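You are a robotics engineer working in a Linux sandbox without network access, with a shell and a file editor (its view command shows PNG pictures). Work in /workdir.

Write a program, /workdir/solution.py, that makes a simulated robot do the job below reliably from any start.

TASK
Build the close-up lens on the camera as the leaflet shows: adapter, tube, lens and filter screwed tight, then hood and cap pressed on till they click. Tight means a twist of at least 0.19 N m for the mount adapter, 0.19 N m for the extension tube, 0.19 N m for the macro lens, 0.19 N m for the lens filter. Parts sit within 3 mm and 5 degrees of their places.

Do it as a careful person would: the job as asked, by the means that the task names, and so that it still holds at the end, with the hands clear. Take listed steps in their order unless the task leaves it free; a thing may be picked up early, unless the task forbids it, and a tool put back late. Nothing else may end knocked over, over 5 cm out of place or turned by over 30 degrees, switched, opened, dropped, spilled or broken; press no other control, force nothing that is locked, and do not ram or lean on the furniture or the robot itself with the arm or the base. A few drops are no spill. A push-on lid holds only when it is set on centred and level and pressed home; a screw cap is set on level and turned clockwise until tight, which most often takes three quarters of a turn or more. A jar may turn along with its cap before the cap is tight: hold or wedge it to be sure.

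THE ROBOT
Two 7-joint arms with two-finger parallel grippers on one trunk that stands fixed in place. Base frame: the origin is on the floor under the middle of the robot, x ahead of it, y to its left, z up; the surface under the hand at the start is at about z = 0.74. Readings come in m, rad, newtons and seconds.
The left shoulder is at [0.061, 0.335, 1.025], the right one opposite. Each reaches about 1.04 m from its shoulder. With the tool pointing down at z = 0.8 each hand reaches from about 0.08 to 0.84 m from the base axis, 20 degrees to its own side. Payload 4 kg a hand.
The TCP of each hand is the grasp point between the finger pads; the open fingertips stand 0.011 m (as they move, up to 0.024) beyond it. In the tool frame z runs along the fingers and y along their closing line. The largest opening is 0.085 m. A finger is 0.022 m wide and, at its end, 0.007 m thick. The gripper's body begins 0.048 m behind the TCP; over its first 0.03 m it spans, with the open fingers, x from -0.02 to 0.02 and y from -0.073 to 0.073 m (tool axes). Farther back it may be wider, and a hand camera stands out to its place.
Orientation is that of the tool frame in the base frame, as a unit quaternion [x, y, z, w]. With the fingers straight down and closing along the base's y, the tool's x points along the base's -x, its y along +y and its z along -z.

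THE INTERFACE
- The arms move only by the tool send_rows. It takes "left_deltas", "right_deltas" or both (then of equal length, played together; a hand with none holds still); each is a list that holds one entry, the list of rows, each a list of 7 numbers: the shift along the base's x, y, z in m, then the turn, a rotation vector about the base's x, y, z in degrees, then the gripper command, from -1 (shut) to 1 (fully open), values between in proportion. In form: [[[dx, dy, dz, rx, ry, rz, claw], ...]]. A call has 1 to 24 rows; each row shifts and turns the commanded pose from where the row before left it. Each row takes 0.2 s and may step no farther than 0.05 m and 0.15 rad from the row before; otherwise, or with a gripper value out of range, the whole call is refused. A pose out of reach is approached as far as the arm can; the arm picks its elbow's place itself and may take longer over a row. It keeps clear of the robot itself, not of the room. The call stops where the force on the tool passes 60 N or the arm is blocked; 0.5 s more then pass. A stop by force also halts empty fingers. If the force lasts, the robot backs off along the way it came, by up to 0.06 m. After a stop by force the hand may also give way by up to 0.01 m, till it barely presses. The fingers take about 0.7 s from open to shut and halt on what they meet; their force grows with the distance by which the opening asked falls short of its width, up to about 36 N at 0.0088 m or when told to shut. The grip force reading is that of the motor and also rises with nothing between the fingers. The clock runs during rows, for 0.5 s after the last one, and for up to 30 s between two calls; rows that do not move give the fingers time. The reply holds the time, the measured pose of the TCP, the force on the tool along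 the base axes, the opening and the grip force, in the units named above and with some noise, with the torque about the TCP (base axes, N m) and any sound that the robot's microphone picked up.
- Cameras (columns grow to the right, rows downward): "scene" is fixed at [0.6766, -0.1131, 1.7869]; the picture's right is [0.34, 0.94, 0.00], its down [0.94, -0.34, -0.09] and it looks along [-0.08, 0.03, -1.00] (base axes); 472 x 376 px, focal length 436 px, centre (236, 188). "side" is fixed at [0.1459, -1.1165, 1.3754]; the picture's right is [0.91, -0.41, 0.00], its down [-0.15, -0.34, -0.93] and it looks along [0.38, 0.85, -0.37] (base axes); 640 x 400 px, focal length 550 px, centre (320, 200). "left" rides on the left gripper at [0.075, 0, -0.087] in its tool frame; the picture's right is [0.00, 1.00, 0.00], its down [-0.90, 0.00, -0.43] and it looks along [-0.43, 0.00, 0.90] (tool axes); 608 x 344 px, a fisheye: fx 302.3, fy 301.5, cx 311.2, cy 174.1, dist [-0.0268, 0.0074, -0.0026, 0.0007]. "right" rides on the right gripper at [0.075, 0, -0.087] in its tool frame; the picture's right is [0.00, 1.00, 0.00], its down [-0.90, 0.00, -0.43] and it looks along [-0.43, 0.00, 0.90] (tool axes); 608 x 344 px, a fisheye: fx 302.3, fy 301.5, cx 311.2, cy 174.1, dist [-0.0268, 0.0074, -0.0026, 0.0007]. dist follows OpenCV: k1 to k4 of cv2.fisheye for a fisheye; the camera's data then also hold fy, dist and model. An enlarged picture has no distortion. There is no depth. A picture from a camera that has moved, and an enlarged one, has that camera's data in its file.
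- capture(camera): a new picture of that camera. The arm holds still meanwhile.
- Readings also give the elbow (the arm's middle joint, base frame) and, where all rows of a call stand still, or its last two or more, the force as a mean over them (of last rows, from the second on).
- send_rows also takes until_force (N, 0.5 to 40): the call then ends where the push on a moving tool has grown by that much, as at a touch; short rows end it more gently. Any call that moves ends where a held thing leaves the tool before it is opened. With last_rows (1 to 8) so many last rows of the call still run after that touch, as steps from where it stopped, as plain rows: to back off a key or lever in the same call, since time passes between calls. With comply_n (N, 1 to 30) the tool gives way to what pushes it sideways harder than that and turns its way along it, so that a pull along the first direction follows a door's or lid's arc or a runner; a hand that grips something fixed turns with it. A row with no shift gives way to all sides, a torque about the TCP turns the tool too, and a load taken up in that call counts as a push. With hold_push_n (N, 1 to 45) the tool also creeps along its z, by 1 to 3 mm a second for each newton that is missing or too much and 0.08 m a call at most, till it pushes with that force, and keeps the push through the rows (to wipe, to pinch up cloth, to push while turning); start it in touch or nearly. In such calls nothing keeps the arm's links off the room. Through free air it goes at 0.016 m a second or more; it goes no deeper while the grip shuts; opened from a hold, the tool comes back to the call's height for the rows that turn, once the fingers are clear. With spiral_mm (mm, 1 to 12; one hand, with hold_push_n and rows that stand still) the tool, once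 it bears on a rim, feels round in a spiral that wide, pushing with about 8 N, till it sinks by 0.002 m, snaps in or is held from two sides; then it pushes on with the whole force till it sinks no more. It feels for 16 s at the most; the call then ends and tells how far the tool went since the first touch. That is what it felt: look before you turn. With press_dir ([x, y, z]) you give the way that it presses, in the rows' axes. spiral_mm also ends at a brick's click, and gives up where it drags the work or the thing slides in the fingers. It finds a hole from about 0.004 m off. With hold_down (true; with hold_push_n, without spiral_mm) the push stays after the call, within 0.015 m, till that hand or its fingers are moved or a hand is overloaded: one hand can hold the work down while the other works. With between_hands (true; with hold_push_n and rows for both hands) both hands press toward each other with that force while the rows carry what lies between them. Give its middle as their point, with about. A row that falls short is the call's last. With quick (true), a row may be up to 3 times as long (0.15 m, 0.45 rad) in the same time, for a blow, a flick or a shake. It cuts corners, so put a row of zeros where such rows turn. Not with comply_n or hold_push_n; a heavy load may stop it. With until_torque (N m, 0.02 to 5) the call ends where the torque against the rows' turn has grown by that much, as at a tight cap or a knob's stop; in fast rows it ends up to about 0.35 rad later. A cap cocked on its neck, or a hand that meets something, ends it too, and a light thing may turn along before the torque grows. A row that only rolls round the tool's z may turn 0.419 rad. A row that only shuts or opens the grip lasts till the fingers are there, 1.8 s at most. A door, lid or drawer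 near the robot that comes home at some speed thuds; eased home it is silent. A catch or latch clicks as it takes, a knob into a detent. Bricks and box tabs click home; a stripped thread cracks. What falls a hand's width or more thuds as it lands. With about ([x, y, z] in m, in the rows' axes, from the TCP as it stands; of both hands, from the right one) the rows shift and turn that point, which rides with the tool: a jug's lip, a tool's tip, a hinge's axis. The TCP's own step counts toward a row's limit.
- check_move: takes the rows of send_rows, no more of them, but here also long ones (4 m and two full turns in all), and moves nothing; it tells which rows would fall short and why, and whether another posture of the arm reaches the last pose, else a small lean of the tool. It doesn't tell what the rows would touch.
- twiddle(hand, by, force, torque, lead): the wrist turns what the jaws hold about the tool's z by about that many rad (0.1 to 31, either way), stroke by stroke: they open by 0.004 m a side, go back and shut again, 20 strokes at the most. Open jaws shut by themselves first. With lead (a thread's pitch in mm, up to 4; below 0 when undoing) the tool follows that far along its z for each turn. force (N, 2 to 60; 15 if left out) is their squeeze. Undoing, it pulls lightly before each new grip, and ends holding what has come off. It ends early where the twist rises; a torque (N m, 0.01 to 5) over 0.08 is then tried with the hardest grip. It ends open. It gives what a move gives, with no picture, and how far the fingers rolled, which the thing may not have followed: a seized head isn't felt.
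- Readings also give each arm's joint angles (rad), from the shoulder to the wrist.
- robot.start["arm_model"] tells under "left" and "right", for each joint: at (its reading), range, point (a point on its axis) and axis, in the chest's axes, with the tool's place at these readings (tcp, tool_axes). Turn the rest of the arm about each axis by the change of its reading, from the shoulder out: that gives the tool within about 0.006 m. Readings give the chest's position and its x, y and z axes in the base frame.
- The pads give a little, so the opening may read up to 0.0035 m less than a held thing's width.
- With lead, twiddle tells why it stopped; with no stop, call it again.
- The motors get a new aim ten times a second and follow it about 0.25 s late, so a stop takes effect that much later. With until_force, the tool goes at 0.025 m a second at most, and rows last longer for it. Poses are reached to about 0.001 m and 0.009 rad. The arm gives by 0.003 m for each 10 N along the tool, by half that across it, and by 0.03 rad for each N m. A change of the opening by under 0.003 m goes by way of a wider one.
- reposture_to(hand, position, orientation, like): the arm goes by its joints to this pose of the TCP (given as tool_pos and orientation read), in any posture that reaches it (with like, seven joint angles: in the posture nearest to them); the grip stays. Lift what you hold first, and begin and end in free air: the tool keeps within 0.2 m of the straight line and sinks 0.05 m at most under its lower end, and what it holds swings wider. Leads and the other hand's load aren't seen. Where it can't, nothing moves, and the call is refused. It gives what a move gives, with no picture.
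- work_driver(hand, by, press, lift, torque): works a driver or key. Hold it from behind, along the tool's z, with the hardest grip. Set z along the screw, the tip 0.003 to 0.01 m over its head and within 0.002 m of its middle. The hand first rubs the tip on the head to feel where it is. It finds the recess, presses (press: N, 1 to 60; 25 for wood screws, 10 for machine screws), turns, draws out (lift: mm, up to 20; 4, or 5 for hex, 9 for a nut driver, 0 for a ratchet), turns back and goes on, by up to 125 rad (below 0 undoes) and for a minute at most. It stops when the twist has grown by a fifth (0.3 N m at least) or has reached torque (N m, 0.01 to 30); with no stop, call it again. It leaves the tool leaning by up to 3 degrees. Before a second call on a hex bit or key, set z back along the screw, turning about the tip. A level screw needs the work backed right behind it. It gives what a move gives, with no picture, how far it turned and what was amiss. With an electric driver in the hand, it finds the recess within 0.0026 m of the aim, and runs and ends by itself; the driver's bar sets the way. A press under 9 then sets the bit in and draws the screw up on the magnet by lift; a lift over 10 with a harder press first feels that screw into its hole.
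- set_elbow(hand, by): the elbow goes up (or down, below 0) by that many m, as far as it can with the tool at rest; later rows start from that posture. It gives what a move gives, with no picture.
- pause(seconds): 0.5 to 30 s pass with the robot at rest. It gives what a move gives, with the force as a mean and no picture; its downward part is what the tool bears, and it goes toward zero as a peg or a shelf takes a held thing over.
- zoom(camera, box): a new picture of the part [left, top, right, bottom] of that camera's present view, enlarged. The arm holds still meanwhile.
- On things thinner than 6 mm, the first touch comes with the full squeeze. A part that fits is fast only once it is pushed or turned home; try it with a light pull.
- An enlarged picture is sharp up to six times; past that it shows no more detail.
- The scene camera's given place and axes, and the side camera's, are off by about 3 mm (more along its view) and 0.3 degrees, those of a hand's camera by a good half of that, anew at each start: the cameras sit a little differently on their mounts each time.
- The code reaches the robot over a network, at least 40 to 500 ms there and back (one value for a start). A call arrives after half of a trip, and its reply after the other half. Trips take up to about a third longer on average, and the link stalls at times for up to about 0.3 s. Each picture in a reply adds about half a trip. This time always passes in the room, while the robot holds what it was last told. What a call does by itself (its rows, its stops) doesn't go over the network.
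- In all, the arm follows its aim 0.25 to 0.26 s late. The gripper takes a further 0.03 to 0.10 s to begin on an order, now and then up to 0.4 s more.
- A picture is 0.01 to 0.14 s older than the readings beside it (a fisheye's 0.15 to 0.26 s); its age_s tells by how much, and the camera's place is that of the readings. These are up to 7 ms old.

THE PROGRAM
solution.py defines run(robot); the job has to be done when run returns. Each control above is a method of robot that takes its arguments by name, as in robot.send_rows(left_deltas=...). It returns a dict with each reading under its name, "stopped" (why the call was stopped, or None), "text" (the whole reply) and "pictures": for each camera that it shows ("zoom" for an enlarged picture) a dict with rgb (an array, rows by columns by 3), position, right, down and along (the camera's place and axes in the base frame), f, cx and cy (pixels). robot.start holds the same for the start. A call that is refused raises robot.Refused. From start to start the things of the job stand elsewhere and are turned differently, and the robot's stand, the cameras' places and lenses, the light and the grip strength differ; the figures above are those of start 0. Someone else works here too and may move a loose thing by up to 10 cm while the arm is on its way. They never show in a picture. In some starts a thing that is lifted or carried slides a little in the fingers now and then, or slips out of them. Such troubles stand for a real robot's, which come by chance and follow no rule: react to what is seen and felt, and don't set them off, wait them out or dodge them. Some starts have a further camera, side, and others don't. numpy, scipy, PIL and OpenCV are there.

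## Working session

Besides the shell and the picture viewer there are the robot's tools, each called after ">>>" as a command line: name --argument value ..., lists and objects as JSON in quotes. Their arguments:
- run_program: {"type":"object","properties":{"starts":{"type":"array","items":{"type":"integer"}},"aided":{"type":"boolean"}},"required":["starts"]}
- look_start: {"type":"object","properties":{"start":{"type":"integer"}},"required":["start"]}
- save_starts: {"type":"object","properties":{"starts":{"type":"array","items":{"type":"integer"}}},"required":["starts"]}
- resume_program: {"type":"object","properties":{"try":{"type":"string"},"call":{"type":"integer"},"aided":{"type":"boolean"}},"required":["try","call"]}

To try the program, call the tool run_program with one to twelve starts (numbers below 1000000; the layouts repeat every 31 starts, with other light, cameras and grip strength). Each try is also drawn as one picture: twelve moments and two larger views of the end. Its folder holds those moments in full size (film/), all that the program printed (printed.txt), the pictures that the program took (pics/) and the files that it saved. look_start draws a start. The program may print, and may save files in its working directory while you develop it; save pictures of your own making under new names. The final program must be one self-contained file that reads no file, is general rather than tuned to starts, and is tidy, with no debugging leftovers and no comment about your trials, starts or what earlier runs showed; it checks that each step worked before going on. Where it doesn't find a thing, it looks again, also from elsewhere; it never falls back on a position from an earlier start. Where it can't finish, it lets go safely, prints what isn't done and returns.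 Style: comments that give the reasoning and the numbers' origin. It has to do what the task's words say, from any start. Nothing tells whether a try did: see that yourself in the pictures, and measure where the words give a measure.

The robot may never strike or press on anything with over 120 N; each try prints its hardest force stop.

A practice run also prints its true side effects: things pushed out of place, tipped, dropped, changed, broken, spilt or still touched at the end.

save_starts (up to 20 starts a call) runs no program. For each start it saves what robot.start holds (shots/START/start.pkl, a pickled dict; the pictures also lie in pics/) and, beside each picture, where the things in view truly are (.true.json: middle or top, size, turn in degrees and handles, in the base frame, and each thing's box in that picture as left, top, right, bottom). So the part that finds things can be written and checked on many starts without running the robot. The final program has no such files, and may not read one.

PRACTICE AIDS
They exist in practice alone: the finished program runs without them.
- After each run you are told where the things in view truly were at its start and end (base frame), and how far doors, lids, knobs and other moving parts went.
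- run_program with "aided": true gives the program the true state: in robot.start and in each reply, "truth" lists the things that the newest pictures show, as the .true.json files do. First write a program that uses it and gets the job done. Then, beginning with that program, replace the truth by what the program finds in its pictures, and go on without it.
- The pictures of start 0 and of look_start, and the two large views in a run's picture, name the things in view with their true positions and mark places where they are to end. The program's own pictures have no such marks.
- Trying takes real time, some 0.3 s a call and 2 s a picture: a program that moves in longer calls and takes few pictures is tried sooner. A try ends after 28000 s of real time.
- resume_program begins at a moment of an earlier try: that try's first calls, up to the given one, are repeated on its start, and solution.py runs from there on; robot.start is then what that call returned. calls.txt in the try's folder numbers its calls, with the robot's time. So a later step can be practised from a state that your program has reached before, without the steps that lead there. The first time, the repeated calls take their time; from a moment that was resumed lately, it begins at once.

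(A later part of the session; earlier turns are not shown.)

```bash
cd /workdir && ls && wc -l src/*.py && cat build.py && cat dev/wrap.py && cat src/00_head.py src/10_parts.py
```

```text
build.py
dev
m.png
pics
runs
shots
show_truth.py
solution.py
src
start0
   92 src/00_head.py
  123 src/10_parts.py
  141 src/20_vision.py
  137 src/30_site.py
  183 src/40_search.py
  235 src/50_hand.py
  147 src/60_plan.py
  434 src/70_job.py
 1492 total
import glob,sys
src=''.join(open(f).read() for f in sorted(glob.glob('/workdir/src/*.py'))).rstrip()+'\n'
open('/workdir/dev/sol.py','w').write(src)
if len(sys.argv)>1:
    if sys.argv[1]!='final': src+=open('/workdir/dev/%s.py'%sys.argv[1]).read()
    open('/workdir/solution.py','w').write(src)


# ================= development logging (not part of the final program) =================
import sys as _sys, time as _time, pickle as _pickle, traceback as _tb, os as _os
np.set_printoptions(precision=3, suppress=True, linewidth=220)
Pose.__repr__ = lambda s: '(%.1f %.1f %.1f tilt %.1f az %.0f)' % (*(s.middle * 1000), s.tilt, np.degrees(np.arctan2(s.axis[1], s.axis[0])))
Part.__repr__ = lambda s: s.name.split()[-1]
Hand.__repr__ = lambda s: s.name
Picture.__repr__ = lambda s: 'pic%d' % getattr(s, 'index', -1)
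_LOG = open('log.txt', 'w', buffering=1); _S = dict(depth=0, link=None, truth={}, pics=[], quiet=0, job=None)
def _say(*a):
    print('%6.1f' % (_S['link'].readings['time'] if _S['link'] else 0), ' ' * _S['depth'], *a, file=_LOG)
def _true(part):
    t = _S['truth'].get(part.name)
    return '' if not t else 'TRUE %s tilt %s' % (np.round(np.array(t['centre']) * 1000).astype(int), t['tilt'])
def _short(x):
    if isinstance(x, Stance): return 'St(%s c%.1f p%s tilt%.0f roll%.0f o%.0f)' % (x.hand, x.cost, np.round(x.position * 1000).astype(int), angle(x.rotation[:, 2], -UP), x.hand.posture(x.position, x.rotation)[2], x.opening * 1000)
    if isinstance(x, list) and x and isinstance(x[0], Stance): return '[%d: %s]' % (len(x), _short(x[0]))
    if isinstance(x, (HeightMap, Site, Job)): return ''
    if isinstance(x, list) and len(x) > 3: return '[%s..%s]' % (_short(x[0]), len(x))
    if isinstance(x, tuple): return '(' + ' '.join(_short(y) for y in x) + ')'
    if isinstance(x, dict): return '{' + ', '.join('%s:%s' % (k, _short(v)) for k, v in x.items()) + '}'
    if isinstance(x, (float, np.floating)): return '%.4g' % x
    return str(x).replace('\n', '')[:150]
def _trace(owner, name, leaf=False):
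    f = owner[name] if isinstance(owner, dict) else getattr(owner, name)
    def g(*a, **k):
        if _S['quiet']: return f(*a, **k)
        head = name + ' ' + ' '.join(_short(x) for x in a)
        if not leaf: _say('>', head)
        _S['depth'] += 1; _S['quiet'] += leaf; t0 = _time.process_time()
        try: r = f(*a, **k)
        except Exception as e:
            _S['depth'] -= 1; _S['quiet'] -= leaf; _say('!', name, repr(e)); raise
        _S['depth'] -= 1; _S['quiet'] -= leaf; dt = _time.process_time() - t0
        parts = [x for x in a if isinstance(x, Part)]
        if leaf or r is not None: _say('=', head if leaf else name, '->', _short(r), _true(parts[0]) if parts else '', '%.0fs' % dt if dt > 2 else '')
        if name == 'search':
            for p, (pose, q) in r.items(): _say('     ', p, pose, '%.2f' % q, _true(p))
        if name == 'calibrate': _say('camera_error', a[1].camera_error * 1000, 'centre', a[0].site.centre * 1000, _S['truth'].get('lens parts board', {}).get('centre'))
        return r
    if isinstance(owner, dict): owner[name] = g
    else: setattr(owner, name, g)
for _n in 'fit best_fit search settle pickups deliveries'.split(): _trace(globals(), _n, True)
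for _n in 'go_to calibrate survey inspect locate approach pick_up make_room measure_grip deliver set_in set_down hand_over straddle screw press fasten recover finish'.split():
    if hasattr(Job, _n): _trace(Job, _n)
_call = Link.call
def _logged(self, control, **k):
    _S['link'] = self
    r = _call(self, control, **k)
    t = r.get('truth')
    if t:
        _S['truth'].update({x['name']: x for x in (t['things'] if isinstance(t, dict) else t)})
    hand = k.get('hand') or k.get('camera') or [n for n in ('left', 'right') if n + '_deltas' in k][0]
    if control == 'check_move':
        if 'short' in r['text']: _say('  check:', r['text'][:230])
    elif control in ('zoom', 'capture'):
        p = dict(r['pictures']['zoom' if control == 'zoom' else hand]); p['rgb'] = cv2.imencode('.png', p['rgb'])[1]; job = _S['job']
        h = next((x for x in job.hands if x.name == hand), None)
        _S['pics'].append(dict(pic=p, truth=t or [], time=self.readings['time'], hand=h and hand, p=h and h.position, q=h and h.reading('orientation'), w=h and h.reading('grip_width'), err=h and h.camera_error.copy(),
                               centre=job.site and job.site.centre.copy(), axes=job.site and job.site.axes.copy(), built=job.site and len(job.site.built)))
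    else:
        g = lambda n: np.array(self.readings[hand + '_' + n]); R = Rotation.from_quat(g('orientation')).as_matrix()
        opts = {a: b for a, b in k.items() if 'deltas' not in a and a not in ('hand', 'like', 'orientation')}
        n = len(k[hand + '_deltas'][0]) if control == 'send_rows' else control
        _say('  .', hand[0], n, opts or '', np.round(g('tool_pos') * 1000, 1), 't%.1f' % angle(R[:, 2], -UP), 'F', g('force'), 'Mz %.2f' % g('moment')[2], 'w%.1f' % (g('grip_width') * 1000), 'j', np.round(g('joint angles')[[1, 2, 5, 6]], 1),
             (r.get('stopped') or '')[:75], *['%s=%s' % (a, r[a]) for a in ('heard', 'fingers rolled') if r.get(a)])
    if control in ('zoom', 'capture', 'check_move') and r.get('heard'): _say('heard=', r['heard'])
    return r
Link.call = _logged
_pinit = Picture.__init__
def _pi(self, *a, **k):
    _pinit(self, *a, **k); self.index = len(_S['pics']) - 1
Picture.__init__ = _pi
_jinit = Job.__init__
def _ji(self, robot):
    _jinit(self, robot); _S['job'] = self; _S['link'] = self.link
Job.__init__ = _ji
_run = run
def run(robot):
    try: _run(robot)
    except BaseException as e:
        _tb.print_exc(file=_LOG); print('CRASH', repr(e))
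    finally:
        _pickle.dump(dict(D=_S['pics']), open('data.pkl', 'wb'))
"""Build the close-up lens: screw on adapter, tube, lens and filter, then click on hood and cap.

All six parts are bodies of revolution, so one model serves throughout: the circles (rims) that a
part shows as edges in a picture. The hand cameras are first calibrated on the camera's mount. Each
part is then found, gripped, measured in the hand, set into the part below, let go, looked at, and
fastened with an upright grip. Whatever goes wrong on the way raises a Setback, after which the
part is looked for again and the work goes on from where it lies.

Lengths are in metres unless multiplied by MM, angles in degrees unless said otherwise.
"""
import collections
import functools
import itertools

import cv2
import numpy as np
from scipy.spatial.transform import Rotation

MM = 0.001
AHEAD, LEFT, UP = np.eye(3)
RANDOM = np.random.default_rng(0)


class Setback(Exception):
    """A step did not work out; the job can go on after a new look."""


class Bump(Setback):
    """A hand touched something that was not known to be there."""


class Hopeless(Exception):
    """The job cannot be finished."""


# ------------------------------------------------------------------------------------- geometry

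def unit(v):
    return v / np.linalg.norm(v, axis=-1, keepdims=True)


def length(v):
    return np.linalg.norm(v, axis=-1)


def angle(a, b):
    return np.degrees(np.arccos(np.clip((a * b).sum(-1), -1, 1)))


def frame(z, towards=AHEAD):
    """Rows x, y, z of a frame with this z, its x on the side of `towards`."""
    y = unit(np.cross(z, np.add(towards, [3e-7, 2e-7, 1e-7])))
    return np.stack([np.cross(y, z), y, z], -2)


def turn(axis, degrees):
    """Rotation matrices about a unit axis."""
    return Rotation.from_rotvec(np.radians(degrees)[..., None] * np.asarray(axis)).as_matrix()


def swing(a, b):
    """The smallest rotation that takes direction a to direction b."""
    return turn(unit(np.cross(a, b) + [1e-12, 0, 0]), angle(a, b))


def circles(rings, count):
    """Points and tangents on circles about the z axis, each given as (radius, z)."""
    around = (np.arange(count) + 0.5) * 2 * np.pi / count
    cos, sin = np.tile(np.cos(around), len(rings)), np.tile(np.sin(around), len(rings))
    radius, z = np.repeat(rings, count, 0).T
    return np.c_[radius * cos, radius * sin, z], np.c_[-sin, cos, 0 * cos]


class Pose:
    """Where a part is: its middle, and its axis from spigot to socket."""

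    def __init__(self, middle, axis=UP):
        self.middle = np.array(middle, float)
        self.axis = unit(np.array(axis, float))

    @property
    def tilt(self):
        return angle(self.axis, UP)

    def out_of(self, position, rotation):
        """This pose, given in a tool's frame, in the base frame."""
        return Pose(position + rotation @ self.middle, rotation @ self.axis)

    def into(self, position, rotation):
        """This pose, given in the base frame, in a tool's frame."""
        return Pose((self.middle - position) @ rotation, self.axis @ rotation)


# ---------------------------------------------------------------------------------------- parts

SPIGOT = 5 * MM    # the narrower foot of each part, which goes into the part below
THREAD = 3 * MM    # a part that is set in but not yet screwed stands this much higher


class Part:
    """A body of revolution. Its section and rims are (radius, height over the foot) in mm."""

    CELL = 0.2 * MM

    def __init__(self, name, colour, screwed, section, rims):
        self.name, self.colour, self.screwed = name, colour, screwed
        section = np.array(section, float) * MM
        self.radius, self.height = section.max(0)
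        self.rims = np.array(rims, float) * MM - [0, self.height / 2]
        # The section as a bitmap, shrunk by 0.6 mm so that a rim does not hide itself.
        solid = np.zeros((int(self.height / self.CELL) + 4, int(self.radius / self.CELL) + 4), np.uint8)
        cv2.fillPoly(solid, [np.round(section / self.CELL + [0, 1]).astype(np.int32)], 1)
        self.solid = cv2.erode(solid, np.ones((7, 7), np.uint8))

    def skin(self, pose, step=4 * MM):
        """Points on the cylinder that encloses the part."""
        half = self.height / 2
        flank = [(self.radius, z) for z in np.linspace(-half, half, int(self.height / step) + 2)]
        ends = [(r, z) for r in np.arange(0, self.radius, step) for z in (-half, half)]
        points, _ = circles(flank + ends, int(2 * np.pi * self.radius / step))
        return pose.middle + points @ frame(pose.axis)

    def drop(self, axis):
        """How far the lowest point lies under the middle, for any direction of the axis."""
        cos = np.asarray(axis)[..., 2:]
        return (self.rims[:, 0] * np.sqrt(np.maximum(1 - cos ** 2, 0)) - self.rims[:, 1] * cos).max(-1)

    def edges(self, pose, eye, count=48):
        """Points and tangents of the rims and flanks that show from `eye`."""
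        axes = frame(pose.axis, eye - pose.middle)
        eye = axes @ (eye - pose.middle)
        points, tangents = circles(self.rims, count)
        steps = np.arange(1.2 * MM, np.hypot(2 * self.radius, self.height), 1.2 * MM)
        ray = points[:, None] + steps[:, None] * unit(eye - points)[:, None]
        row = np.clip((ray[..., 2] + self.height / 2) / self.CELL + 1.5, 0, self.solid.shape[0] - 1)
        column = np.minimum(length(ray[..., :2]) / self.CELL + 0.5, self.solid.shape[1] - 1)
        free = ~self.solid[row.astype(int), column.astype(int)].any(1)
        points, tangents = points[free], tangents[free]
        if eye[0] > 1.2 * self.radius:
            radius = self.radius + 0.2 * MM    # knurls stand out by this much
            step = 2 * np.pi * radius / count * length(eye) / eye[0]
            x = radius ** 2 / eye[0]
            flanks = [(x, side * np.sqrt(radius ** 2 - x ** 2), z - self.height / 2) for side in (-1, 1)
                      for z in np.arange(SPIGOT + step / 2, self.height - step / 4, step)]
            points = np.r_[points, np.reshape(flanks, (-1, 3))]
            tangents = np.r_[tangents, np.tile(UP, (len(flanks), 1))]
        return pose.middle + points @ axes, tangents @ axes


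def ring_section(bore, spigot, radius, height, socket):
    """Section of a ring with a spigot below and a 6 mm deep socket above."""
    return [(bore, 0), (spigot - 1, 0), (spigot, 1), (spigot, 5), (radius, 5), (radius, height),
            (socket, height), (socket, height - 6), (bore, height - 6)]


# The sizes were measured in close pictures of the parts from several sides, to about 0.1 mm.
ADAPTER = Part("mount adapter", "silver", True, ring_section(20.8, 23.1, 28, 19, 21.6),
               [(21, 0), (23.1, 0.9), (27.9, 5.4), (27.45, 19), (21.9, 19), (20.8, 12.7)])
TUBE = Part("extension tube", "black", True, ring_section(18.8, 21, 25, 33, 21.6),
            [(18.8, 0), (21.1, 0.9), (24.9, 5.4), (24.9, 32.4), (21.6, 32.1), (18.8, 26.8),
             (25.1, 22.9), (25.1, 29.1)])    # the last two bound its blue band
LENS = Part("macro lens", "black", True,
            [(0, 1.5), (18.8, 1.5)] + ring_section(18.8, 21, 27, 63, 23.7) + [(18.8, 55), (0, 55)],
            [(18.8, 0.6), (21.1, 1.5), (26.95, 6.2), (26.9, 62.3), (24, 62.8), (18.7, 56.7),
             (27.3, 7.8), (27.35, 13.2), (27.2, 55.85), (27.2, 58.5)])    # and its two bright bands
FILTER = Part("lens filter", "gold", True,
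              [(0, 2), (20.75, 2)] + ring_section(20.75, 23.1, 26, 13, 23.7) + [(20.75, 5), (0, 5)],
              [(20.7, 0), (23, 1), (25.95, 4.9), (25.45, 13), (24, 12.8), (20.75, 6.7)])
HOOD = Part("lens hood", "black", False, ring_section(20.75, 23.1, 27, 31, 24.5),
            [(20.8, 0.3), (23.1, 1.2), (26.9, 5.8), (26.85, 30.75), (24.55, 30.25), (20.75, 25)])
CAP = Part("hood cap", "red", False,
           [(0, 0), (23, 0), (24.1, 1), (24.1, 5), (28, 5), (28, 13), (26, 14), (0, 14)],
           [(24.05, 0.8), (27.75, 4.8), (27.7, 12.85), (20, 13.7)])
MOUNT = Part("camera's mount", "silver", False, [(23.2, 0), (29, 0), (29, 2), (24, 2), (23.2, 1.2)],
             [(28.95, 2), (24.15, 2)])
PARTS = [ADAPTER, TUBE, LENS, FILTER, HOOD, CAP]    # in the leaflet's order


# -------------------------------------------------------------------------------------- gripper

def fingertip(opening):
    """How far the fingertips stand beyond the TCP: 11 mm when open, 24 mm when shut, and between
    these they swing on links of 57 mm."""
    return np.sqrt((57 * MM) ** 2 - (opening / 2 - 6.2 * MM) ** 2) - 33 * MM


def gripper_blocks(opening):
    """The gripper as blocks of eight corners in the tool frame, the fingers' blocks first.

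    Sizes are from the robot's description and from pictures of one hand taken by the other.
    Each solid is a run of sections (z, x from, x to, y from, y to) in mm."""
    inner, tip = opening / 2 / MM, fingertip(opening) / MM
    finger = np.array([(tip, -11, 11, inner, inner + 7), (tip - 7, -11, 11, inner, inner + 14),
                       (tip - 36, -11, 11, inner, inner + 17), (tip - 46, -17, 17, inner - 8, inner + 34),
                       (-85, -17, 17, 0, 70)])
    solids = [finger, finger * [1, 1, 1, -1, -1],
              [(-48, -20, 20, -40, 40), (-73, -36, 36, -36, 36), (-200, -36, 36, -36, 36),
               (-310, -50, 50, -50, 50)],
              [(-83, -55, -30, -30, 30), (-119, -55, -30, -30, 30)],
              [(-86, 36, 98, -15, 15), (-116, 36, 98, -15, 15), (-142, 36, 79, -52, 52), (-166, 36, 79, -52, 52)]]
    return MM * np.array([[[(x0, y0, z), (x1, y0, z), (x1, y1, z), (x0, y1, z)] for z, x0, x1, y0, y1 in pair]
                          for solid in solids for pair in zip(solid, solid[1:])])


@functools.lru_cache(maxsize=None)
def gripper_skin(opening):
    """Points on the gripper's sides, 5 mm apart at the pads and wider apart farther back."""
    points = []
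    for front, back in gripper_blocks(opening):
        step = 5 * MM + max(-front[0, 2], 0) / 6
        for corners in np.linspace(front, back, int((front[0, 2] - back[0, 2]) / step) + 2):
            for a, b in zip(corners, np.roll(corners, 1, 0)):
                points.extend(np.linspace(a, b, int(length(b - a) / step) + 1, endpoint=False))
    return np.array(points)
```

```bash
cd /workdir && cat src/70_job.py
```

```text
# ------------------------------------------------------------------------------------------ job

TIGHT = 0.19         # N m, from the task
TIGHTEN_TO = 0.33    # leaves room for the noise of the wrist's reading; the threads bear 1 N m
PRESS = 16           # N: hood and cap click under less, and the pads hold 23 N or more
SURE, SEEN = 0.55, 0.4    # quality of a fit that proves a part, and of one that confirms it


class Job:
    def __init__(self, robot):
        self.link = Link(robot)
        self.hands = [Hand(self.link, "left"), Hand(self.link, "right")]
        self.site = None
        self.bad_spots, self.bad_stances = [], []
        self.bumped = False

    def other(self, hand):
        return self.hands[hand is self.hands[0]]

    def nearer(self, point):
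        return min(self.hands, key=lambda hand: length(point - hand.shoulder))

    def park(self):
        heights = self.site.height_map() if self.site else HeightMap(np.full(HeightMap.SHAPE, TABLE, np.float32))
        for hand in sorted(self.hands, key=lambda hand: hand.position[2]):
            hand.park(heights)

    def go_to(self, stances, out=HOVER):
        """Bring a hand `out` from the first stance that its arm can really get to; return that stance."""
        heights = self.site.height_map()
        for stance in stances[:4] + stances[4:60:4]:
            hand = stance.hand
            if not self.other(hand).part:
                self.other(hand).park(heights)
            way = hand.way_to((stance.position + out * stance.exit, stance.rotation), heights,
                              [(stance.position, stance.rotation)])
            if way:
                hand.opening = hand.opening if hand.part else stance.opening
                hand.follow(way)
                return stance
        raise Setback("no way found for the arm")

    # Finding things

    def board_in_scene(self):
        self.park()
        for _ in range(3):
            board = find_board(Picture(self.link.call("capture", camera="scene")["pictures"]["scene"]))
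            if board:
                return board
        raise Setback("the board is not to be seen")

    def find_stack(self, picture):
        """Correct the stack's place from a picture that shows a third or more of its top."""
        top = self.site.top_part
        home = self.site.home(top)
        pose, quality = fit(top, home, [picture], [2 * MM, 2 * MM, 0.4 * MM], 0.5)
        if quality < SEEN:
            pose, quality = best_fit(top, [Pose(home.middle + [x * MM, y * MM, 0]) for x in (-5, 0, 5) for y in (-5, 0, 5)],
                                     [picture], [2.5 * MM, 2.5 * MM, 0.4 * MM], 0.5)
        if quality < 0.25:
            raise Setback(f"the {top.name} is not to be seen at its place")
        self.site.centre = pose.middle[:2]

    def calibrate(self, hand):
        """Find where the hand's camera really sits. Its error turns with the hand, while the mount
        stays, so pictures of the mount from four sides tell the two apart."""
        rows, values, heights = [], [], self.site.height_map()
        hand.camera_error = np.zeros(3)
        for side in np.array([(-1, -1, 0), (1, -1, 0), (1, 1, 0), (-0.3, 1, 0)]) * [1, hand.side, 1]:
            home = self.site.home(MOUNT)
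            self.go_to(viewpoints(hand, home.middle, 70 * MM * UP, side, heights))
            picture = hand.look(home.middle, 55 * MM)
            seen, quality = best_fit(MOUNT, [Pose(home.middle + [x * MM, y * MM, 0]) for x in (-12, -6, 0, 6, 12)
                                             for y in (-12, -6, 0, 6, 12)], [picture], 3 * MM, 0.5)
            if quality > SEEN:
                sight = unit(seen.middle - picture.eye)
                weight = np.eye(3) - 0.8 * np.outer(sight, sight)    # distance is told less well than direction
                rows.append(weight @ np.c_[AHEAD, LEFT, -hand.rotation])
                values.append(weight @ (seen.middle - home.middle[2] * UP))
        if len(rows) < 3:
            raise Setback("the camera's mount is not to be seen")
        solution, squares, *_ = np.linalg.lstsq(np.concatenate(rows), np.concatenate(values), rcond=None)
        if squares[0] > (2 * MM) ** 2:
            raise Setback("the views of the camera's mount disagree")
        self.site.centre, hand.camera_error = solution[:2], solution[2:]

    def prepare(self):
        self.site = Site(*self.board_in_scene())
        for hand in self.hands:
            self.calibrate(hand)

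    def without_stack(self, picture):
        for part in [MOUNT] + self.site.built:
            picture.hide(part.skin(self.site.home(part)))
        return picture

    def survey(self, ruled_out=(), wide=False):
        """Find all loose parts roughly, in overlapping strips of pictures across the table."""
        middle, heights, pictures = self.site.from_board([0, 0]), self.site.height_map(), []
        for hand in self.hands:
            for y in (0.07, 0.21, 0.35, 0.49)[:3 + wide]:
                target = np.array([middle[0] - 0.05 - 0.04 * wide, middle[1] + hand.side * y, BOARD])
                target[:2] += RANDOM.uniform(-0.015, 0.015, 2)    # so that no survey is like the last
                self.go_to(viewpoints(hand, target, np.array([-0.025, 0, 0.3]), -hand.side * LEFT, heights))
                # These two squares of the fisheye's picture lie clear of the fingers.
                pictures += [self.without_stack(hand.zoom([left, 0, left + 210, 210])) for left in (114, 298)]
        reach = np.array([(-0.4, -0.62), (0.25, 0.62)] if wide else [(-0.3, -0.42), (0.2, 0.42)])
        found = search(self.site, PARTS[len(self.site.built):], pictures, *middle + reach, 0.5 * MM,
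                       ruled_out=ruled_out)
        self.site.loose.update({part: pose for part, (pose, _) in found.items()})
        self.bumped = False

    def two_views(self, target, radius):
        """Pictures of a ball around the target from two sides, past the stack."""
        heights, hand = self.site.height_map(), self.nearer(target)
        across = np.cross(UP, np.r_[target[:2] - self.site.centre, 0] + 0.02 * AHEAD)
        across = turn(UP, RANDOM.uniform(-15, 15)) @ across
        pictures = []
        for side in sorted((across, -across), key=lambda side: -side @ hand.rotation[:, 0]):
            self.go_to(viewpoints(hand, target, (0.04 + 1.3 * radius) * UP, side, heights))
            pictures.append(hand.look(target, radius))
        return pictures

    def inspect(self, part, guess):
        """The exact pose of a part that is thought to lie near a guess, or None."""
        pictures = self.two_views(guess.middle, 65 * MM)
        if length(guess.middle[:2] - self.site.centre) > 40 * MM:
            pictures = [self.without_stack(picture) for picture in pictures]
        # Parts of one colour compete, so that the hood is not taken for the tube.
        alike = [other for other in PARTS[len(self.site.built):] if other.colour == part.colour]
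        found = search(self.site, alike, pictures, guess.middle[:2] - 47 * MM, guess.middle[:2] + 47 * MM, 0.35 * MM,
                       levels=[guess.middle[2] - part.drop(guess.axis)])
        pose, quality = max(found.pop(part, (guess, 0)), settle(part, [guess], pictures, 0.35 * MM),
                            key=lambda result: result[1])
        if quality < SURE or any(rival > quality and overlap(part, pose, other, at)
                                 for other, (at, rival) in found.items()):
            return None
        return fit(part, pose, pictures, 1.5 * MM, 3.0)[0]

    def locate(self, part):
        """The exact pose of a part. It is looked for where it was last, then near there, then all
        over the board, on the stack and farther out."""
        loose, ruled_out = self.site.loose, []
        for attempt in range(8):
            guess = loose.get(part)
            pose = guess and self.inspect(part, guess)
            if pose:
                loose[part] = pose
                return pose
            if guess:
                del loose[part]
            if guess and attempt == 0:
                pictures = [self.without_stack(picture) for picture in self.two_views(guess.middle, 0.16)]
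                found = search(self.site, PARTS[len(self.site.built):], pictures, guess.middle[:2] - 0.12,
                               guess.middle[:2] + 0.12, 0.5 * MM)
                loose.update({part: found[part][0]} if part in found else {})
            elif attempt == 3:
                loose[part], ruled_out = self.site.home(part, THREAD), []
            else:
                ruled_out += [(part, guess.middle)] if guess else []
                self.survey(ruled_out, wide=attempt > 3)
        raise Hopeless(f"the {part.name} is nowhere to be seen")

    # Handling parts

    def approach(self, stance, part, pose):
        """From where it hovers, bring the open fingers round a part, and see that it has not been
        moved meanwhile. Returns the part's pose as last seen."""
        hand, seen = stance.hand, pose
        for _ in range(2):
            seen, quality = fit(part, seen, [hand.look(seen.middle, part.radius + part.height / 2 + 12 * MM)],
                                [2 * MM, 2 * MM, 0.3 * MM], 1.0)
            if quality < SEEN or length(seen.middle - pose.middle) > 4 * MM:
                raise Setback(f"the {part.name} is no longer where it was")
            if length(stance.position + seen.middle - pose.middle - hand.position) > MM:
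                hand.creep(stance.position + seen.middle - pose.middle, stance.rotation)
        return seen

    def grasp(self, hand, part):
        hand.set_opening(0)
        if not hand.spans(part):
            raise Setback(f"the {part.name} is not squarely between the fingers")

    def pick_up(self, part, pose):
        site = self.site
        if site.threaded_on_handle(pose):
            raise Hopeless(f"the {part.name} is threaded on a post of the board's handle and cannot come off")
        ways = pickups(site, self.hands, part, pose, site.height_map([part]), free_spot(site, self.bad_spots),
                       self.bad_stances)
        if not ways:
            return self.make_room(part, pose)
        stance = self.go_to(ways)
        hand = stance.hand
        self.bad_stances.append(stance)
        pose = self.approach(stance, part, pose)
        self.grasp(hand, part)
        self.bad_stances.pop()
        hand.part, hand.grip = part, pose.into(*hand.pose)
        del site.loose[part]
        slide = site.way_out(part, pose)
        if slide is not None:
            hand.creep(hand.aim + 1.5 * MM * UP)
            hand.creep(hand.aim + slide)
        hand.creep(hand.aim + 20 * MM * stance.exit)
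        hand.follow([(hand.aim + (HOVER - 20 * MM) * stance.exit, hand.rotation)], 15 * MM)

    def make_room(self, part, pose):
        """Pick up the part that lies nearest to one that cannot be gripped."""
        near = sorted((length(at.middle - pose.middle), PARTS.index(other)) for other, at in self.site.loose.items()
                      if other is not part and PARTS.index(other) > PARTS.index(part))
        if not near or near[0][0] > 0.12:
            raise Setback(f"there is no room to grip the {part.name}")
        self.pick_up(PARTS[near[0][1]], self.locate(PARTS[near[0][1]]))

    def measure_grip(self, hand):
        """See how the part sits in the hand; it may have slid. Returns whether it was seen well."""
        part, held = hand.part, hand.grip.out_of(*hand.pose)
        pictures = [hand.look(held.middle, part.radius + part.height / 2 + 15 * MM)]
        pose, quality = fit(part, held, pictures, 2 * MM, 4.0)
        if quality < SURE or length(pose.middle - held.middle) > 1.5 * MM:
            # Between flat pads it can only shift along them and turn about the closing line.
            x, y, z = hand.rotation.T
            guesses = [Pose(held.middle + a * MM * x + b * MM * z, turn(y, c) @ held.axis)
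                       for a, b, c in itertools.product((-6, 0, 6), (-4, 2, 8), (-18, 0, 18))]
            pose, quality = best_fit(part, [pose] + guesses, pictures, 3 * MM, 8.0)
        if quality > SEEN:
            hand.grip = pose.into(*hand.pose)
        return quality > SEEN

    def deliver(self, hand):
        """Take the part in this hand one step nearer to its place."""
        part, spot = hand.part, free_spot(self.site, self.bad_spots)
        self.measure_grip(hand)
        plan = deliveries(self.site, hand, part, hand.grip, spot, self.site.height_map())
        if not plan:
            raise Setback(f"there is nowhere to put the {part.name}")
        _, name, goal, ways = plan
        if name == "other hand":
            self.hand_over(hand)
        elif name == "stack":
            self.set_in(self.go_to(self.with_view_of_stack(ways)))
        else:
            self.bad_spots.append(spot)
            self.set_down(self.go_to(ways), goal)
            self.bad_spots.pop()

    def with_view_of_stack(self, ways):
        """These stances, to be approached along the tool's axis where there is room: from there the
        camera sees the stack past the part in the hand."""
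        heights, hand = self.site.height_map(), ways[0].hand
        backed = [way._replace(exit=0.35 * UP - 1.0 * way.rotation[:, 2]) for way in ways]
        return [back if heights.gap(placed(hand.skin(), way.position + HOVER * back.exit, way.rotation), 10 * MM) > 8 * MM
                else way for way, back in zip(ways, backed)]

    def set_in(self, stance):
        """Measure part and stack from one place, so that the camera's error drops out, and set the part in."""
        hand, site = stance.hand, self.site
        part = hand.part
        self.measure_grip(hand)
        picture = hand.look(site.home(site.top_part).middle, site.top_part.radius + site.top_part.height / 2 + 15 * MM)
        picture.hide(placed(part.skin(hand.grip), *hand.pose))
        self.find_stack(picture)
        self.link.sounds.clear()
        self.set_down(stance, site.home(part, THREAD * part.screwed))

    def set_down(self, stance, goal):
        """Lower the part in the hand on to the goal until it touches, and let go."""
        hand, part = stance.hand, stance.hand.part
        rotation = swing(stance.rotation @ hand.grip.axis, goal.axis) @ stance.rotation
        position = goal.middle - rotation @ hand.grip.middle
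        hand.creep(position + 22 * MM * UP, rotation)
        hand.creep(position + 9 * MM * UP, rotation)
        # The stop comes 0.25 s late; at 1 mm a row that adds 4 N.
        hand.follow([(position - 4 * MM * UP, rotation)], MM, until_force=3)
        self.site.loose[part] = hand.grip.out_of(*hand.pose)
        hand.let_go(stance.opening)
        hand.creep(hand.aim + 15 * MM * unit(UP - 0.999 * rotation[:, 1] * rotation[2, 1]))

    def hand_over(self, giver):
        """Turn a part over: one hand holds it out sideways, and the other takes it by the socket."""
        part, taker = giver.part, self.other(giver)
        goal = Pose([0.45, 0, 0.97], -giver.side * LEFT)    # midway between the arms, before the stack
        rotations = [frame(goal.axis, side).T @ frame(giver.grip.axis) for side in (UP, -UP)]
        self.go_to([Stance(0, giver, goal.middle - r @ giver.grip.middle, r, 0, 0 * UP) for r in rotations])
        self.measure_grip(giver)
        held = giver.grip.out_of(*giver.pose)
        grip = Pose([0, 0, fingertip(2 * part.radius) + max(7 * MM, part.height - 25 * MM) - part.height / 2], -UP)
        across = np.cross(held.axis, np.cross(giver.rotation[:, 1], held.axis))
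        rotations = [frame(held.axis, side).T @ frame(grip.axis) for side in sorted((across, -across), key=lambda v: v[0])]
        stance = self.go_to([Stance(0, taker, held.middle - r @ grip.middle, r, 2 * part.radius + 20 * MM, held.axis)
                             for r in rotations], 80 * MM)
        leaving, away = taker, held.axis
        try:
            taker.creep(stance.position, stance.rotation)
            giver.check_load()
            self.grasp(taker, part)
            taker.part, taker.grip = part, grip
            leaving, away = giver, -giver.rotation[:, 2]
        finally:
            leaving.let_go(2 * part.radius + 20 * MM)
            leaving.follow([(leaving.position + 0.09 * away, leaving.rotation)], 20 * MM)
            leaving.park(self.site.height_map())

    # Fastening

    def seated(self, part, pose, within):
        """Whether a part stands level in the one below, less than `within` over its final place."""
        offset = pose.middle - self.site.home(part).middle
        return length(offset[:2]) < 2.5 * MM and -2 * MM < offset[2] < within and pose.tilt < 4

    def straddle(self, part, pose):
        """Bring the nearer hand's open fingers round a seated part, upright, with the wrist free to turn."""
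        hand = self.nearer(pose.middle)
        # The fingertips stay 3 mm or more over the rim of the part below.
        tips = max(SPIGOT + (3 if part.height > 15 * MM else 2) * MM, part.height - 22 * MM)
        grip = Pose([0, 0, fingertip(2 * part.radius) + tips - part.height / 2], -UP)
        positions, rotations = tool_poses(grip, Pose(pose.middle))
        rolls = hand.posture(positions, rotations)[2]
        stance = self.go_to(cheapest_first(Stance(abs(roll - 160), hand, p, r, 2 * part.radius + 14 * MM, UP)
                                           for roll, p, r in zip(rolls, positions, rotations)), 40 * MM)
        self.approach(stance, part, pose)
        return hand

    def screw(self, hand, part):
        """Run the thread down, three turns of 1 mm, and tighten it in small measured steps."""
        for _ in range(2):    # a call does 16 rad at most
            stopped = hand.act("twiddle", by=16, force=15, torque=0.25, lead=1)["stopped"]
            hand.opening = 2 * part.radius + 14 * MM
            if stopped:
                break
        if "twist" not in (stopped or ""):
            raise Setback(f"the {part.name} has not come tight: {stopped or 'it turns freely'}")
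        hand.send([hand.row()] * 4)
        idle = hand.reading("moment")[2]
        self.grasp(hand, part)
        # The twist grows by 0.02 N m a degree at the thread's end.
        twist = 0
        for _ in range(25):
            hand.send([hand.row(twist=-UP * np.clip((TIGHTEN_TO - twist) / 0.06, 1, 3))] + [hand.row()] * 3)
            twist = hand.reading("moment")[2] - idle
            if twist > TIGHTEN_TO:
                return
        raise Setback(f"the {part.name} took only {twist:.2f} N m")

    def press(self, hand, part):
        """Press the part home, and try with a light pull that it holds."""
        self.grasp(hand, part)
        hand.send([hand.row()] * 6, hold_push_n=PRESS)
        for _ in range(14):
            hand.send([hand.row(0.7 * MM * UP)] + [hand.row()] * 3)
            if hand.reading("force")[2] < -2.5:
                return
        raise Setback(f"the {part.name} has not clicked in")

    def fasten(self, part, pose):
        hand = self.straddle(part, pose)
        try:
            (self.screw if part.screwed else self.press)(hand, part)
        finally:
            hand.let_go(2 * part.radius + 14 * MM)
        hand.creep(hand.aim + 15 * MM * UP)
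        pose = self.locate(part)
        if not self.seated(part, pose, 1.5 * MM):
            raise Setback(f"the {part.name} is not all the way down")
        self.site.built.append(part)
        self.site.centre = self.site.loose.pop(part).middle[:2]

    # The whole

    def step(self, part):
        """Do the next thing that brings a part nearer to being fastened."""
        holder = next((hand for hand in self.hands if hand.part), None)
        if holder:
            self.deliver(holder)
            return
        if self.bumped:
            self.survey()
        pose = self.locate(part)
        if self.seated(part, pose, THREAD + 1.8 * MM):
            self.fasten(part, pose)
        else:
            self.pick_up(part, pose)

    def recover(self):
        """Open fingers that have shut on nothing useful, and get them out from among the things."""
        for hand in self.hands:
            width = hand.reading("grip_width")
            if not hand.part and hand.opening < width - 3 * MM:
                hand.let_go(width + 12 * MM)
            if hand.position[2] < OVER_LOOSE_PARTS + 25 * MM:
                hand.follow([(hand.position + 30 * MM * UP, hand.rotation)], 10 * MM, until_force=10)

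    def attempt(self, action):
        for step in (action, self.recover):
            try:
                step()
                return
            except Setback as setback:
                print("Setback:", setback)
                self.bumped |= isinstance(setback, Bump)

    def keep_trying(self, action, done, tries):
        for _ in range(tries):
            self.attempt(action)
            if done():
                return
        raise Hopeless("too many setbacks")

    def build(self):
        self.keep_trying(self.prepare, lambda: self.site and all(h.camera_error.any() for h in self.hands), 4)
        for part in PARTS:
            self.site.due = part
            self.keep_trying(lambda: self.step(part), lambda: part in self.site.built, 16)
            print(f"The {part.name} is on.")

    def finish(self):
        """Put down whatever is still held, and take the hands away."""
        for hand in self.hands * 3:
            if hand.part:
                self.site.due = None
                self.attempt(lambda: self.deliver(hand))
        self.attempt(self.park)


def run(robot):
    job = Job(robot)
    try:
        job.build()
    except Hopeless as reason:
        built = job.site.built if job.site else []
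        print(f"Stopped: {reason}. Not done:", ", ".join(part.name for part in PARTS if part not in built))
    job.finish()
```

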